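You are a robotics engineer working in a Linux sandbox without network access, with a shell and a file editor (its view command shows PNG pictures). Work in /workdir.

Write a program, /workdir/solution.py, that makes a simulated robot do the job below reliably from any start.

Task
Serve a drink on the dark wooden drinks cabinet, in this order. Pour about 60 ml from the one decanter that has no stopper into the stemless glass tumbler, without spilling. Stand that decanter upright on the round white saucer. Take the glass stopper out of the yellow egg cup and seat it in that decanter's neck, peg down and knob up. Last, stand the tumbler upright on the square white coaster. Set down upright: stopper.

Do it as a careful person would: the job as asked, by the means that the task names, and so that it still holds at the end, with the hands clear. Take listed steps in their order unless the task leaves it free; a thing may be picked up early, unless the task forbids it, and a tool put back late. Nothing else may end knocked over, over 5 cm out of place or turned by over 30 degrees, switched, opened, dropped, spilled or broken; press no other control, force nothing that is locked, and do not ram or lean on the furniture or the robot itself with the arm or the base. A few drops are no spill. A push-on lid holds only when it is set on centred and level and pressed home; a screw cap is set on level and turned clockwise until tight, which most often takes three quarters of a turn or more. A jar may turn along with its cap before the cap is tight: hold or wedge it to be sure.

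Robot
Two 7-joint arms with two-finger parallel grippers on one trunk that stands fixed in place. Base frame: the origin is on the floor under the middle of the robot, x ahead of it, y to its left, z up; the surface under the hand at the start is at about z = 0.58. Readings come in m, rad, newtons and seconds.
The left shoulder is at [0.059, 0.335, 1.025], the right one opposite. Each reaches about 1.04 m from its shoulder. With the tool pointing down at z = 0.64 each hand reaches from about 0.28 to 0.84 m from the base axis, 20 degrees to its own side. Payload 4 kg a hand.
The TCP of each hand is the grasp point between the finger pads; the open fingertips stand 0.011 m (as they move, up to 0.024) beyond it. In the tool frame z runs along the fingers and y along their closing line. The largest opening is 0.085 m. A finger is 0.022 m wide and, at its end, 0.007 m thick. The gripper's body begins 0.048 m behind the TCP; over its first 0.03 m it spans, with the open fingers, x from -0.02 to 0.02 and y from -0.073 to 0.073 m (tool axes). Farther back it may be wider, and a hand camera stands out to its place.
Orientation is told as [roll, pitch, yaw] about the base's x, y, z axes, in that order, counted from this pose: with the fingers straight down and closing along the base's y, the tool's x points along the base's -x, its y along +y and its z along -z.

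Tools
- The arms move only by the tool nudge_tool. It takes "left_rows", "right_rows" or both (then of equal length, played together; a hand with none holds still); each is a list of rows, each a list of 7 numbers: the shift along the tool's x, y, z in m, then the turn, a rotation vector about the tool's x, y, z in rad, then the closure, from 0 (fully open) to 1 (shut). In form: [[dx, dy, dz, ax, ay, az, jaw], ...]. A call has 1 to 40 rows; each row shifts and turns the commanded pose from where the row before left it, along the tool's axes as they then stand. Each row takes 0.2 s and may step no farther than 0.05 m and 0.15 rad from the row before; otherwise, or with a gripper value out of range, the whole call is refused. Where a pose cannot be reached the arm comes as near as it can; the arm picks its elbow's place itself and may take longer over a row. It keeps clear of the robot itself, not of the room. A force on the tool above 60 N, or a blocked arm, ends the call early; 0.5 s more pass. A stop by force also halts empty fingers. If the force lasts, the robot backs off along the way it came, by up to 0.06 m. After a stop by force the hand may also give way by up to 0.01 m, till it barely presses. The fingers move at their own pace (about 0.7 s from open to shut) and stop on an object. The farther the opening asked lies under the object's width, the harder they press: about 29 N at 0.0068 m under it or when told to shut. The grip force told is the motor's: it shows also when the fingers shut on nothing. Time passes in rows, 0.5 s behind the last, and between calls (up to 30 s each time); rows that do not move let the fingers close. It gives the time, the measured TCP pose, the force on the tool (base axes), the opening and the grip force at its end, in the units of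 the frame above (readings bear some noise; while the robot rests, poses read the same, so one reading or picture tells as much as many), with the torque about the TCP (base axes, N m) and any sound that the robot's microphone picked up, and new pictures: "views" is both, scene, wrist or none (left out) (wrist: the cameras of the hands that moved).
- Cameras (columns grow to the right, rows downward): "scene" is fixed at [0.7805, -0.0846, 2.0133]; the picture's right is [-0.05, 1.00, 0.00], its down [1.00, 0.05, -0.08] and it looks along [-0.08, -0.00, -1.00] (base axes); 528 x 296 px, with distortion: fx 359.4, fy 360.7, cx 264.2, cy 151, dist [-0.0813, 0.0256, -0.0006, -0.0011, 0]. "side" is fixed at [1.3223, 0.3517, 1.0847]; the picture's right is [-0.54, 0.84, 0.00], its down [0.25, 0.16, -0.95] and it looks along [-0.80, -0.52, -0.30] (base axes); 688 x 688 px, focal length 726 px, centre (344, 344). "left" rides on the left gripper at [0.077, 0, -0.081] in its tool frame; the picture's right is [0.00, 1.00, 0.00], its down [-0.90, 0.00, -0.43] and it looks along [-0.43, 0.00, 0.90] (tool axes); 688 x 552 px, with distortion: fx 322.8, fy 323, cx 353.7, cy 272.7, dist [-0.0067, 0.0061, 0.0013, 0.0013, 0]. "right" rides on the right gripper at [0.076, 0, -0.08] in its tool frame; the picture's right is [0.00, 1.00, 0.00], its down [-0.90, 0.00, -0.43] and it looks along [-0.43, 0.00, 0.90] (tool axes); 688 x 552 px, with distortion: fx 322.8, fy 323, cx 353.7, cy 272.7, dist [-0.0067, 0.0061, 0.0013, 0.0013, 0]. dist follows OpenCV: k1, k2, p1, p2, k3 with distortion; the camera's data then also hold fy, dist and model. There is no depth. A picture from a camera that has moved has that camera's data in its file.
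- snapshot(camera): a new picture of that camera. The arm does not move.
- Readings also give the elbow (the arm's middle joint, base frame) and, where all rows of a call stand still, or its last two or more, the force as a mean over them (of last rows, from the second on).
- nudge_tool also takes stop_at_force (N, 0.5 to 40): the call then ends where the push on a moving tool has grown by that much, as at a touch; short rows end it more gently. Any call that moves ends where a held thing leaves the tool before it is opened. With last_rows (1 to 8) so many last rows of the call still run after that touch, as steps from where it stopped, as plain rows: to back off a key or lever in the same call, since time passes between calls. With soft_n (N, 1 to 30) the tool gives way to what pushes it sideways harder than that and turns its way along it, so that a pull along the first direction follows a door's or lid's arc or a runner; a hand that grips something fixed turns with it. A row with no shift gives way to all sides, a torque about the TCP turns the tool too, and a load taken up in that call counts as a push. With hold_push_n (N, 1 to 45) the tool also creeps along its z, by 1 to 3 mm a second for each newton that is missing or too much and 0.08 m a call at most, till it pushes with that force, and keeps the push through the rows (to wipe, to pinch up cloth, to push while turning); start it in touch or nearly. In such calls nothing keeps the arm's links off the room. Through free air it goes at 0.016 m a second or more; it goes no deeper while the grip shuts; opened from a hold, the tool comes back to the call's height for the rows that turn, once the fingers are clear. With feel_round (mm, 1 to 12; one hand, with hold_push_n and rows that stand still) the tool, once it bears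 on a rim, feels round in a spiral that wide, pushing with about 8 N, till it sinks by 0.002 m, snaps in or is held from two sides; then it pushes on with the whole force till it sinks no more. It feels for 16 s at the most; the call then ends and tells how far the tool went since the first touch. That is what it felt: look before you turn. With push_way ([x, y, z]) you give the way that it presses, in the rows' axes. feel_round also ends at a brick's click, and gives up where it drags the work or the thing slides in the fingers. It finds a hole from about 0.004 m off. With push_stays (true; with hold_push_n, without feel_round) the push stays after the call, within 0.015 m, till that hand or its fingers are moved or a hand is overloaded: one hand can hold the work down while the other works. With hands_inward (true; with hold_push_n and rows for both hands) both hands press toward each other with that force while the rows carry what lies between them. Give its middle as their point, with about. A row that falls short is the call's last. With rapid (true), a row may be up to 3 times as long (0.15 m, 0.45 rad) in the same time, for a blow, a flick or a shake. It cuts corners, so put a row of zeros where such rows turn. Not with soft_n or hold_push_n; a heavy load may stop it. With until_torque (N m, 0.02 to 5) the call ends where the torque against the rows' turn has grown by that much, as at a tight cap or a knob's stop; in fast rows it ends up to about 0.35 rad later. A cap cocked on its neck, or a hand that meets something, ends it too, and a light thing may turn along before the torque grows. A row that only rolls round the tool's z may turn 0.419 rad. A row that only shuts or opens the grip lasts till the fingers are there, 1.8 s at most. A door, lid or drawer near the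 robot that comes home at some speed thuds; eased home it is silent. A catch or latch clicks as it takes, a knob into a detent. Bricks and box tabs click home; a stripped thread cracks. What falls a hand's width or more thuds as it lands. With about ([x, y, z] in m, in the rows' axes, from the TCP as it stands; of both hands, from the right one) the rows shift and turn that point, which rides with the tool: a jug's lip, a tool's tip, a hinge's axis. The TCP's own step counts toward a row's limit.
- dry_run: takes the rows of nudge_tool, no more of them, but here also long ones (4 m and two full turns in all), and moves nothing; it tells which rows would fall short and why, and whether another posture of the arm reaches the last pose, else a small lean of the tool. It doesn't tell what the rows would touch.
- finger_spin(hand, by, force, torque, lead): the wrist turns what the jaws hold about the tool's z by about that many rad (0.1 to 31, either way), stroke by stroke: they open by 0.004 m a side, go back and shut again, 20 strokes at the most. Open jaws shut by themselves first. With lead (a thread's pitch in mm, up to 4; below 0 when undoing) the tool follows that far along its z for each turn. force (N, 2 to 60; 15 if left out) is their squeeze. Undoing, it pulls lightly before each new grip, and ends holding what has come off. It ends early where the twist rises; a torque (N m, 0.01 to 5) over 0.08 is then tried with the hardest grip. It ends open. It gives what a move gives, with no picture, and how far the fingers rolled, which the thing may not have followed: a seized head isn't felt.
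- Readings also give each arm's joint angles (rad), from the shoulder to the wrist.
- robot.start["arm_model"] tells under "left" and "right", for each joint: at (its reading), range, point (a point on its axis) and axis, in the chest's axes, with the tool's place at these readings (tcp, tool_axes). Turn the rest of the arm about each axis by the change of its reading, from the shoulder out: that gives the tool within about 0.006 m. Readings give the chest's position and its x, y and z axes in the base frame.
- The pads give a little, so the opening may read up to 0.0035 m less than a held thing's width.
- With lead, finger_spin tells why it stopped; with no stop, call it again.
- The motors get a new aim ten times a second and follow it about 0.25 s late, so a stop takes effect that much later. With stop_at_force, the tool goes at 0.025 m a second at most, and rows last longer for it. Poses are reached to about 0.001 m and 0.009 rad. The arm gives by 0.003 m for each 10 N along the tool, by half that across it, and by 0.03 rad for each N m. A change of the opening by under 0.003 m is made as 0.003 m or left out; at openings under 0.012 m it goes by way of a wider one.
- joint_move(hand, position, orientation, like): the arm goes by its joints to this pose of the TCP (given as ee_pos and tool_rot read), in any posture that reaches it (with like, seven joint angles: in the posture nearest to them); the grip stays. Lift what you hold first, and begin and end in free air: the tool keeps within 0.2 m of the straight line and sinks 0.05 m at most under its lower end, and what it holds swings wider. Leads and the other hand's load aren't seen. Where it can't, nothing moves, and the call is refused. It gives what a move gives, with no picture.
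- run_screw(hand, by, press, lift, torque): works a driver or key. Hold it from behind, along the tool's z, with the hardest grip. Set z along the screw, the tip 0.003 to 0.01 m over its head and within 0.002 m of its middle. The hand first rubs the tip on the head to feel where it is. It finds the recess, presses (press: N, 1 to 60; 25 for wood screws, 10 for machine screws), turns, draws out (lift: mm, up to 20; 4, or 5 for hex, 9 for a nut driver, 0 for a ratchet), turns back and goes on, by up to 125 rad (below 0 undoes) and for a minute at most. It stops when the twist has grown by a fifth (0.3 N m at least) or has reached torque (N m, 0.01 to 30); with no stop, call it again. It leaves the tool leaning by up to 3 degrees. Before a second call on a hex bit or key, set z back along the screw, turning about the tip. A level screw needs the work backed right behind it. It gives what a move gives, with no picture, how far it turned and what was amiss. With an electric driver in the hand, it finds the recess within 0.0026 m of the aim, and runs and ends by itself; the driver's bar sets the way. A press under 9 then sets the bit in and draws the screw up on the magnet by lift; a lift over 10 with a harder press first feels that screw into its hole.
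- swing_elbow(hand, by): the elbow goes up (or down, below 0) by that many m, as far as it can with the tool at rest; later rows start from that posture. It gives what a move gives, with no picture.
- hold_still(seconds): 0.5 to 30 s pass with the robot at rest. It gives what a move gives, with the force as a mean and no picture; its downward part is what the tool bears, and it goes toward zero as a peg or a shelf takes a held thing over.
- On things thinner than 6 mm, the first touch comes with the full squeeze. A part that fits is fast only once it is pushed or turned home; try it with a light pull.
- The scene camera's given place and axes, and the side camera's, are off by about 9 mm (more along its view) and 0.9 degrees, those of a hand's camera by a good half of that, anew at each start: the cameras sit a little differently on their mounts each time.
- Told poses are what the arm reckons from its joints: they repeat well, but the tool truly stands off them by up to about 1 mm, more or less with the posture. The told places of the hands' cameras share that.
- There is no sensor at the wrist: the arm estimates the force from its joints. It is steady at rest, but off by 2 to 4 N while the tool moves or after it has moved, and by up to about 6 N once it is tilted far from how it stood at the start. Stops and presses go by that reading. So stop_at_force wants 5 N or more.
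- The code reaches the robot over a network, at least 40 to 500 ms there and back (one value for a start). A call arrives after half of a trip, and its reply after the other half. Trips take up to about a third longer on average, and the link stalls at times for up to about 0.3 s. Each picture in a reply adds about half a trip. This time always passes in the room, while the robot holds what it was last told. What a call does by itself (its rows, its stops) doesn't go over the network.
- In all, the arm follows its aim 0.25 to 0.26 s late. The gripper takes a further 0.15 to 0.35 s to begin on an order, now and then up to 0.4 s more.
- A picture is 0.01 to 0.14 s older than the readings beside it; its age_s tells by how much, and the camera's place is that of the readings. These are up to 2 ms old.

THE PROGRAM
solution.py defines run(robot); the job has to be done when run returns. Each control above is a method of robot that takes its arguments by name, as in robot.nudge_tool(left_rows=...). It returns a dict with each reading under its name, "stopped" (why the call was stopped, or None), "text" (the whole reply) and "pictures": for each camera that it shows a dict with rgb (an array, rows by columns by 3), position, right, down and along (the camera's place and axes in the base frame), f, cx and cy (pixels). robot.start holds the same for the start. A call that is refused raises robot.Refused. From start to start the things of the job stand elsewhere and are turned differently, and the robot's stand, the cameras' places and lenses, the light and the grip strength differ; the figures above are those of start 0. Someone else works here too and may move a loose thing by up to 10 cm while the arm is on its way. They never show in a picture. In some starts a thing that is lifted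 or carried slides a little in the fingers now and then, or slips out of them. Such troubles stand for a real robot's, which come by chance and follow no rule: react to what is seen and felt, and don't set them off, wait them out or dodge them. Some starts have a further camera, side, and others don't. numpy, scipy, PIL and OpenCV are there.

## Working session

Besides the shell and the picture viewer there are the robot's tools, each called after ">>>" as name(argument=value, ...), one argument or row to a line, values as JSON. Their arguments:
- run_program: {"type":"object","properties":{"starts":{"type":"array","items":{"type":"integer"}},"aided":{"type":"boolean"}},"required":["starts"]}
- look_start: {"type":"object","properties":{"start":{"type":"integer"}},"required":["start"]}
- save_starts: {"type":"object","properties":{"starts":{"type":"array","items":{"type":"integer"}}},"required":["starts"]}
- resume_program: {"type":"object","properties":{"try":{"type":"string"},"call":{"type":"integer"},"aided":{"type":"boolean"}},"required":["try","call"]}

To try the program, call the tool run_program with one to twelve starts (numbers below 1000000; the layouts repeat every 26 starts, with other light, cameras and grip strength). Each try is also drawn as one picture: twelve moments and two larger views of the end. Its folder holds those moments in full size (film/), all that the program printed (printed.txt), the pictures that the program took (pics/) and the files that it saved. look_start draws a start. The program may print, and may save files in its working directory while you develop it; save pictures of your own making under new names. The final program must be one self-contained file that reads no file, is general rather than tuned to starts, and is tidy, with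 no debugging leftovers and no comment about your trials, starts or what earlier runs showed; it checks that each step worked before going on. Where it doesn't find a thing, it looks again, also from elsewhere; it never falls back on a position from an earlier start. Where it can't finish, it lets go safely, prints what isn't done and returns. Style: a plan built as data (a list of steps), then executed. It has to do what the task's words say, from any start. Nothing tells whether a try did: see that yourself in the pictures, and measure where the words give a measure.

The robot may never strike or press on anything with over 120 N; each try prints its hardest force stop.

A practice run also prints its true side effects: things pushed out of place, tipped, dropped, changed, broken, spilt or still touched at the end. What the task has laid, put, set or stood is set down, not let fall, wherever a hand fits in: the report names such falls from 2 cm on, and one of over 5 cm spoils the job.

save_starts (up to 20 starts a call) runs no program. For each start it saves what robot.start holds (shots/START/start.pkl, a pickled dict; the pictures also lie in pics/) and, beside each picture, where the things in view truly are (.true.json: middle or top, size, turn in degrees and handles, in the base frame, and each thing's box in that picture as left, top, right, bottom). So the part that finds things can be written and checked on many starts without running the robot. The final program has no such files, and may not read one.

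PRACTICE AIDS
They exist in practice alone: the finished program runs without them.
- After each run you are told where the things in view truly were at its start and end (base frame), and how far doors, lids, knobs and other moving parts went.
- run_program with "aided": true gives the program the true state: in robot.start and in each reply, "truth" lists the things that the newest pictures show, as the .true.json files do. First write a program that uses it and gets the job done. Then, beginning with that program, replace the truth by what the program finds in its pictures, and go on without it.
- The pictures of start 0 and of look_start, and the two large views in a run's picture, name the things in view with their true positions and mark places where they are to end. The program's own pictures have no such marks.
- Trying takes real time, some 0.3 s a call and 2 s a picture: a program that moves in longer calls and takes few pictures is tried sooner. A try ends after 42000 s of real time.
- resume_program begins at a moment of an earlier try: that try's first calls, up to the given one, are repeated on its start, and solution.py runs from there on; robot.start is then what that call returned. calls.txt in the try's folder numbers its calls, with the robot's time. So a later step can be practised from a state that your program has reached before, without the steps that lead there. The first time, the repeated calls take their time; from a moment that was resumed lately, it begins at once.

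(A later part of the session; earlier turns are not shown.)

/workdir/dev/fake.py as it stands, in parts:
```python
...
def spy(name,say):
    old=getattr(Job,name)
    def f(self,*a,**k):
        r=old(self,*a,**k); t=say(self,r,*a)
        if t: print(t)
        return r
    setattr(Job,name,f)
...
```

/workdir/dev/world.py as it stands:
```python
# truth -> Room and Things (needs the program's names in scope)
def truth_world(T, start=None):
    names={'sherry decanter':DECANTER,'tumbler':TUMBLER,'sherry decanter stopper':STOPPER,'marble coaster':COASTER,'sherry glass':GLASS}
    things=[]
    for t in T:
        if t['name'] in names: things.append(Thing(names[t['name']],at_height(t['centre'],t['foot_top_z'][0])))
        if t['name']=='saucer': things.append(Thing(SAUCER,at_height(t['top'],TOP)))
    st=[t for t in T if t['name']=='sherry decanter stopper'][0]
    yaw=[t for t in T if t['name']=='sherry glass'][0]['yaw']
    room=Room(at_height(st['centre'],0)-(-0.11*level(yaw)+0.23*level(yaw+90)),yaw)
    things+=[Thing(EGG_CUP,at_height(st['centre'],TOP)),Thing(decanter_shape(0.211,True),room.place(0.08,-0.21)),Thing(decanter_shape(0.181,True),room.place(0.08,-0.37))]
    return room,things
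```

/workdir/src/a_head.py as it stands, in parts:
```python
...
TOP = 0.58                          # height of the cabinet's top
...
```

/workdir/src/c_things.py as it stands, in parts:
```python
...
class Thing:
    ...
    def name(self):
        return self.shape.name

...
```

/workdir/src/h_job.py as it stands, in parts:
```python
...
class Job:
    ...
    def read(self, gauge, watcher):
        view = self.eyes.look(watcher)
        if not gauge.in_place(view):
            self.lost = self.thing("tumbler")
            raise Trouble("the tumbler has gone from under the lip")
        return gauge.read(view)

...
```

View /tmp/a.png

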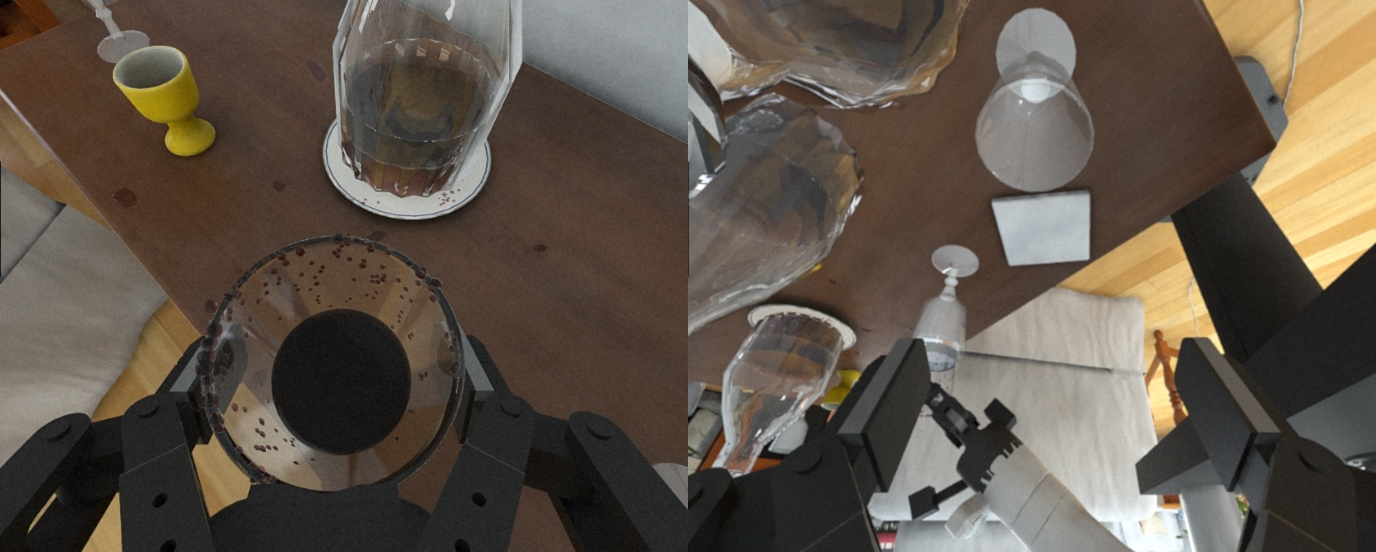

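```bash
cd /workdir && cat dev/fake.py dev/fakeall.sh; nproc
```

```text
# kinematic stand-in robot with perfect eyes, for the job logic. args: layouts; env MOVE=seed moves one thing on the way
import sys, os, glob, time, builtins, numpy as np
sys.path.insert(0,'/workdir/dev'); import truth
for _f in sorted(glob.glob('/workdir/src/[a-h]_*.py')): exec(compile(open(_f).read(),_f,'exec'))
exec(open('/workdir/dev/world.py').read())
class Fake:
    class Refused(Exception): pass
    def __init__(s,i,seed):
        s.start,T=truth.load(i); s.room,s.things=truth_world(T); s.rng=np.random.default_rng([i,seed])
        s.arms={h:Arm(s.start['arm_model'][h],np.array(s.start['chest position'])) for h in HANDS}
        s.q={h:np.array(s.start[h+'_joint angles']) for h in HANDS}; s.w=dict.fromkeys(HANDS,0.085); s.held=None; s.n=0
        s.victim=s.get(s.rng.choice(['decanter','tumbler','saucer','coaster'])) if seed else None
    def get(s,name): return next(t for t in s.things if t.name==name)
    def reply(s,stopped=None):
        r=dict(stopped=stopped,t=s.n); s.n+=1
        for h in HANDS:
            p,R=s.arms[h].pose(s.q[h]); r.update({h+'_ee_pos':p,h+'_tool_rot':angles_of(R),h+'_joint angles':s.q[h],h+'_gripper_width':s.w[h],h+'_ft_force':0,h+'_grip_force':0})
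            v=s.victim
            if v and apart(p,v.foot)<0.11 and p[2]<TOP+0.3 and not (s.held and s.held[1] is v):
                for _ in range(200):
                    f=v.foot+s.rng.uniform(0.04,0.1)*level(s.rng.uniform(0,360)); r0=v.shape.bulk[0][0]
                    if s.room.inside(f)>r0+0.01 and apart(f,p)>0.1 and s.room.distance(f[None]+0.004*UP,[t for t in s.things if t is not v],cabinet=False)[0]>r0+0.015:
                        print('MOVED',v.name); v.foot=f; break
                s.victim=None
        return r
    def hold_still(s,seconds): return s.reply()
    def joint_move(s,hand,position,orientation,like): s.q[hand]=np.array(like); return s.reply()
    def nudge_tool(s,left_rows=None,right_rows=None,stop_at_force=None):
        h='left' if left_rows else 'right'; rows=left_rows or right_rows; assert len(rows)<=40
        p,R=s.arms[h].pose(s.q[h])
        for r in rows:
            assert np.linalg.norm(r[:3])<=0.05 and np.linalg.norm(r[3:6])<=0.15,r
            p=p+R@r[:3]; R=R@turn(r[3:6]); s.q[h]=s.arms[h].approach(s.q[h][None],p[None],R[None],4)[0][0]
            if s.held and s.held[0]==h:
                t=s.held[1]; t.foot=p+R@s.held[2]
                z=max([TOP]+[b.seat[2] for b in s.things if b.name in SEATS and SEATS[b.name].rider==t.name and apart(b.foot,t.foot)<0.02])
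                if stop_at_force and t.foot[2]<z+0.002: t.foot[2]=z; return s.reply('touch')
            if r[6]==1 and not s.held:
                for t in s.things:
                    if t.name in GRASPS and apart(t.foot,p)<0.015 and abs(t.foot[2]+GRASPS[t.name].height-p[2])<0.015: s.held=(h,t,(t.foot-p)@R); s.w[h]=GRASPS[t.name].width
            elif r[6]<1:
                if s.held and s.held[0]==h: s.held=None
                s.w[h]=0.085*(1-r[6])
        return s.reply()
class Sight:
    def __init__(s,eye): s.eye=eye; s.hiders=[]
    def hidden_by(s,h): return s
def match(*a): return [1.0],[1.0]
class Eyes:
    def __init__(s,hands): s.hands=hands; s.f=hands.robot; s.room=s.f.room
    def look(s,c): return Sight(camera_place(*s.hands.pose(c)) if c in HANDS else 2*UP)
    def find_cabinet(s,views): return s.room
    def find_all(s,views): print('views',len(views)); return [Thing(t.shape,t.foot.copy()) for t in s.f.things]
    def place(s,shape,views,about,reach,others=()):
        f=s.f.get(shape.name).foot
        return (1.0,f.copy()) if apart(f,about)<reach+0.005 and abs(f[2]-about[2])<0.004 else (0.0,about)
    def see_in_hand(s,*a): pass
    def under_neck(s,views,foot,reach): return foot
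def meter(self,tip,g,w,ml): tip(105,10); self.poured=60
Job.meter=meter; Gauge=lambda *a:None
def spy(name,say):
    old=getattr(Job,name)
    def f(self,*a,**k):
        r=old(self,*a,**k); t=say(self,r,*a)
        if t: print(t)
        return r
    setattr(Job,name,f)
spy('take',lambda j,r,hand,thing,way:f'{hand[0].upper()}:{thing.name[:3]} {way.cost[0]:.1f}')
spy('put',lambda j,r,way,b:f'>{b.name[:3] if b else "cab"}')
spy('watch',lambda j,r,*a:None if r else 'NOWATCH')
for i in [int(a) for a in sys.argv[1:]] or range(26):
    out=[]; print=lambda *a:out.append(' '.join(map(str,a)))
    f=Fake(i,int(os.environ.get('MOVE',0))); t=time.time(); run(f)
    print=builtins.print
    print(i,f.n,round(time.time()-t),' '.join(o if ': ' not in o or o.startswith('not') else '['+o.split(': ',1)[1][:48]+']' for o in out if not o.startswith('done')),flush=True)
export MALLOC_TRIM_THRESHOLD_=1000000000 MALLOC_MMAP_THRESHOLD_=1000000000 OMP_NUM_THREADS=1 OPENBLAS_NUM_THREADS=1; cd /workdir
(timeout 570 python3 dev/fake.py 0 1 2 3 4 5 6 7 8 9 10 11 12 > /tmp/f1 2>&1 &  timeout 570 python3 dev/fake.py 13 14 15 16 17 18 19 20 21 22 23 24 25 > /tmp/f2 2>&1; wait); cat /tmp/f1 /tmp/f2 | cut -c1-420
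2
```

```bash
cd /workdir && python3 - <<'EOF'
s=open('dev/fake.py').read()
old="""spy('put',lambda j,r,way,b:f'>{b.name[:3] if b else "cab"}')"""
new="""def highest(way): return max((l.position[0]+l.axes[0]@way.foot[0])[2] for l in way.legs if l.name in ('lift','carry','above'))-TOP
spy('put',lambda j,r,way,b:f'>{b.name[:3] if b else "cab"}'+('^' if highest(way)>0.08 else '_'))"""
assert old in s
open('dev/fake.py','w').write(s.replace(old,new))
EOF
bash dev/fakeall.sh
```

```text
0 134 8 views 9 R:dec 4.2 >sau^ R:sto 0.8 >dec^ L:tum 0.3 >coa_
1 136 10 views 9 R:dec 4.9 >sau^ L:sto 0.5 >dec^ L:tum 1.4 >coa^
2 123 8 views 9 NOWATCH L:dec 3.2 >sau^ L:sto 0.7 NOWATCH NOWATCH >dec^ L:tum 0.3 NOWATCH NOWATCH >coa^
3 159 34 views 9 L:dec 7.9 >cab^ R:dec 0.4 >sau_ L:sto 0.6 >dec^ L:tum 0.3 >coa_
4 128 9 views 9 NOWATCH L:dec 1.9 >sau^ NOWATCH L:sto 0.8 NOWATCH NOWATCH >dec^ L:tum 0.3 >coa_
5 134 10 views 9 L:dec 4.8 >sau^ L:sto 0.5 >dec^ L:tum 0.3 >coa_
6 128 17 views 9 R:dec 8.3 >sau^ R:sto 0.6 >dec^ R:tum 0.3 >coa_
7 184 32 views 9 R:tum 13.5 >cab^ L:dec 8.6 >cab^ R:dec 0.5 >sau_ L:sto 1.0 >dec^ L:tum 1.0 >coa_
8 131 29 views 9 R:dec 9.4 >sau^ R:sto 0.5 >dec^ L:tum 3.6 >coa_
9 124 8 views 9 NOWATCH R:dec 7.1 NOWATCH >sau^ R:sto 0.5 >dec^ R:tum 0.3 NOWATCH NOWATCH >coa_
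10 128 8 views 9 R:dec 4.9 >sau^ R:sto 0.5 >dec^ L:tum 0.3 >coa_
11 137 27 views 9 R:dec 7.7 >sau^ L:sto 0.5 >dec^ L:tum 1.6 >coa^
12 127 8 views 9 L:dec 1.7 >sau^ L:sto 0.6 >dec^ R:tum 1.6 >coa^
13 131 9 views 9 R:dec 3.4 >sau^ R:sto 0.5 >dec^ L:tum 0.3 >coa_
14 150 25 views 9 L:tum 7.1 >cab^ L:dec 1.1 >sau^ L:sto 0.5 >dec^ R:tum 0.3 >coa_
15 134 9 views 9 R:dec 7.1 >sau^ R:sto 0.5 >dec^ L:tum 0.2 >coa_
16 134 9 views 9 R:dec 4.6 >sau^ R:sto 0.5 >dec^ L:tum 0.4 >coa_
17 135 10 views 9 R:dec 3.4 >sau^ R:sto 0.7 >dec^ L:tum 0.2 >coa_
18 135 9 views 9 NOWATCH L:dec 4.2 >sau^ L:sto 0.8 >dec^ R:tum 0.5 >coa_
19 152 25 views 9 R:tum 11.4 >cab^ L:dec 5.5 >sau^ R:sto 0.6 >dec^ L:tum 0.5 >coa^
20 138 8 views 9 R:dec 3.5 >sau^ L:sto 0.6 >dec^ L:tum 1.0 >coa^
21 127 9 views 9 L:dec 4.4 >sau^ L:sto 0.5 >dec^ L:tum 0.7 >coa^
22 163 31 views 9 L:dec 10.7 >cab^ R:dec 0.5 >sau_ L:sto 0.5 >dec^ L:tum 0.6 >coa_
23 129 21 views 9 R:dec 8.9 >sau^ L:sto 0.9 >dec^ R:tum 1.9 NOWATCH NOWATCH >coa^
24 139 9 views 9 R:dec 6.0 >sau^ L:sto 0.6 >dec^ L:tum 0.3 >coa_
25 128 10 views 9 NOWATCH L:dec 2.3 >sau^ R:sto 0.8 >dec^ R:tum 0.3 >coa_
```

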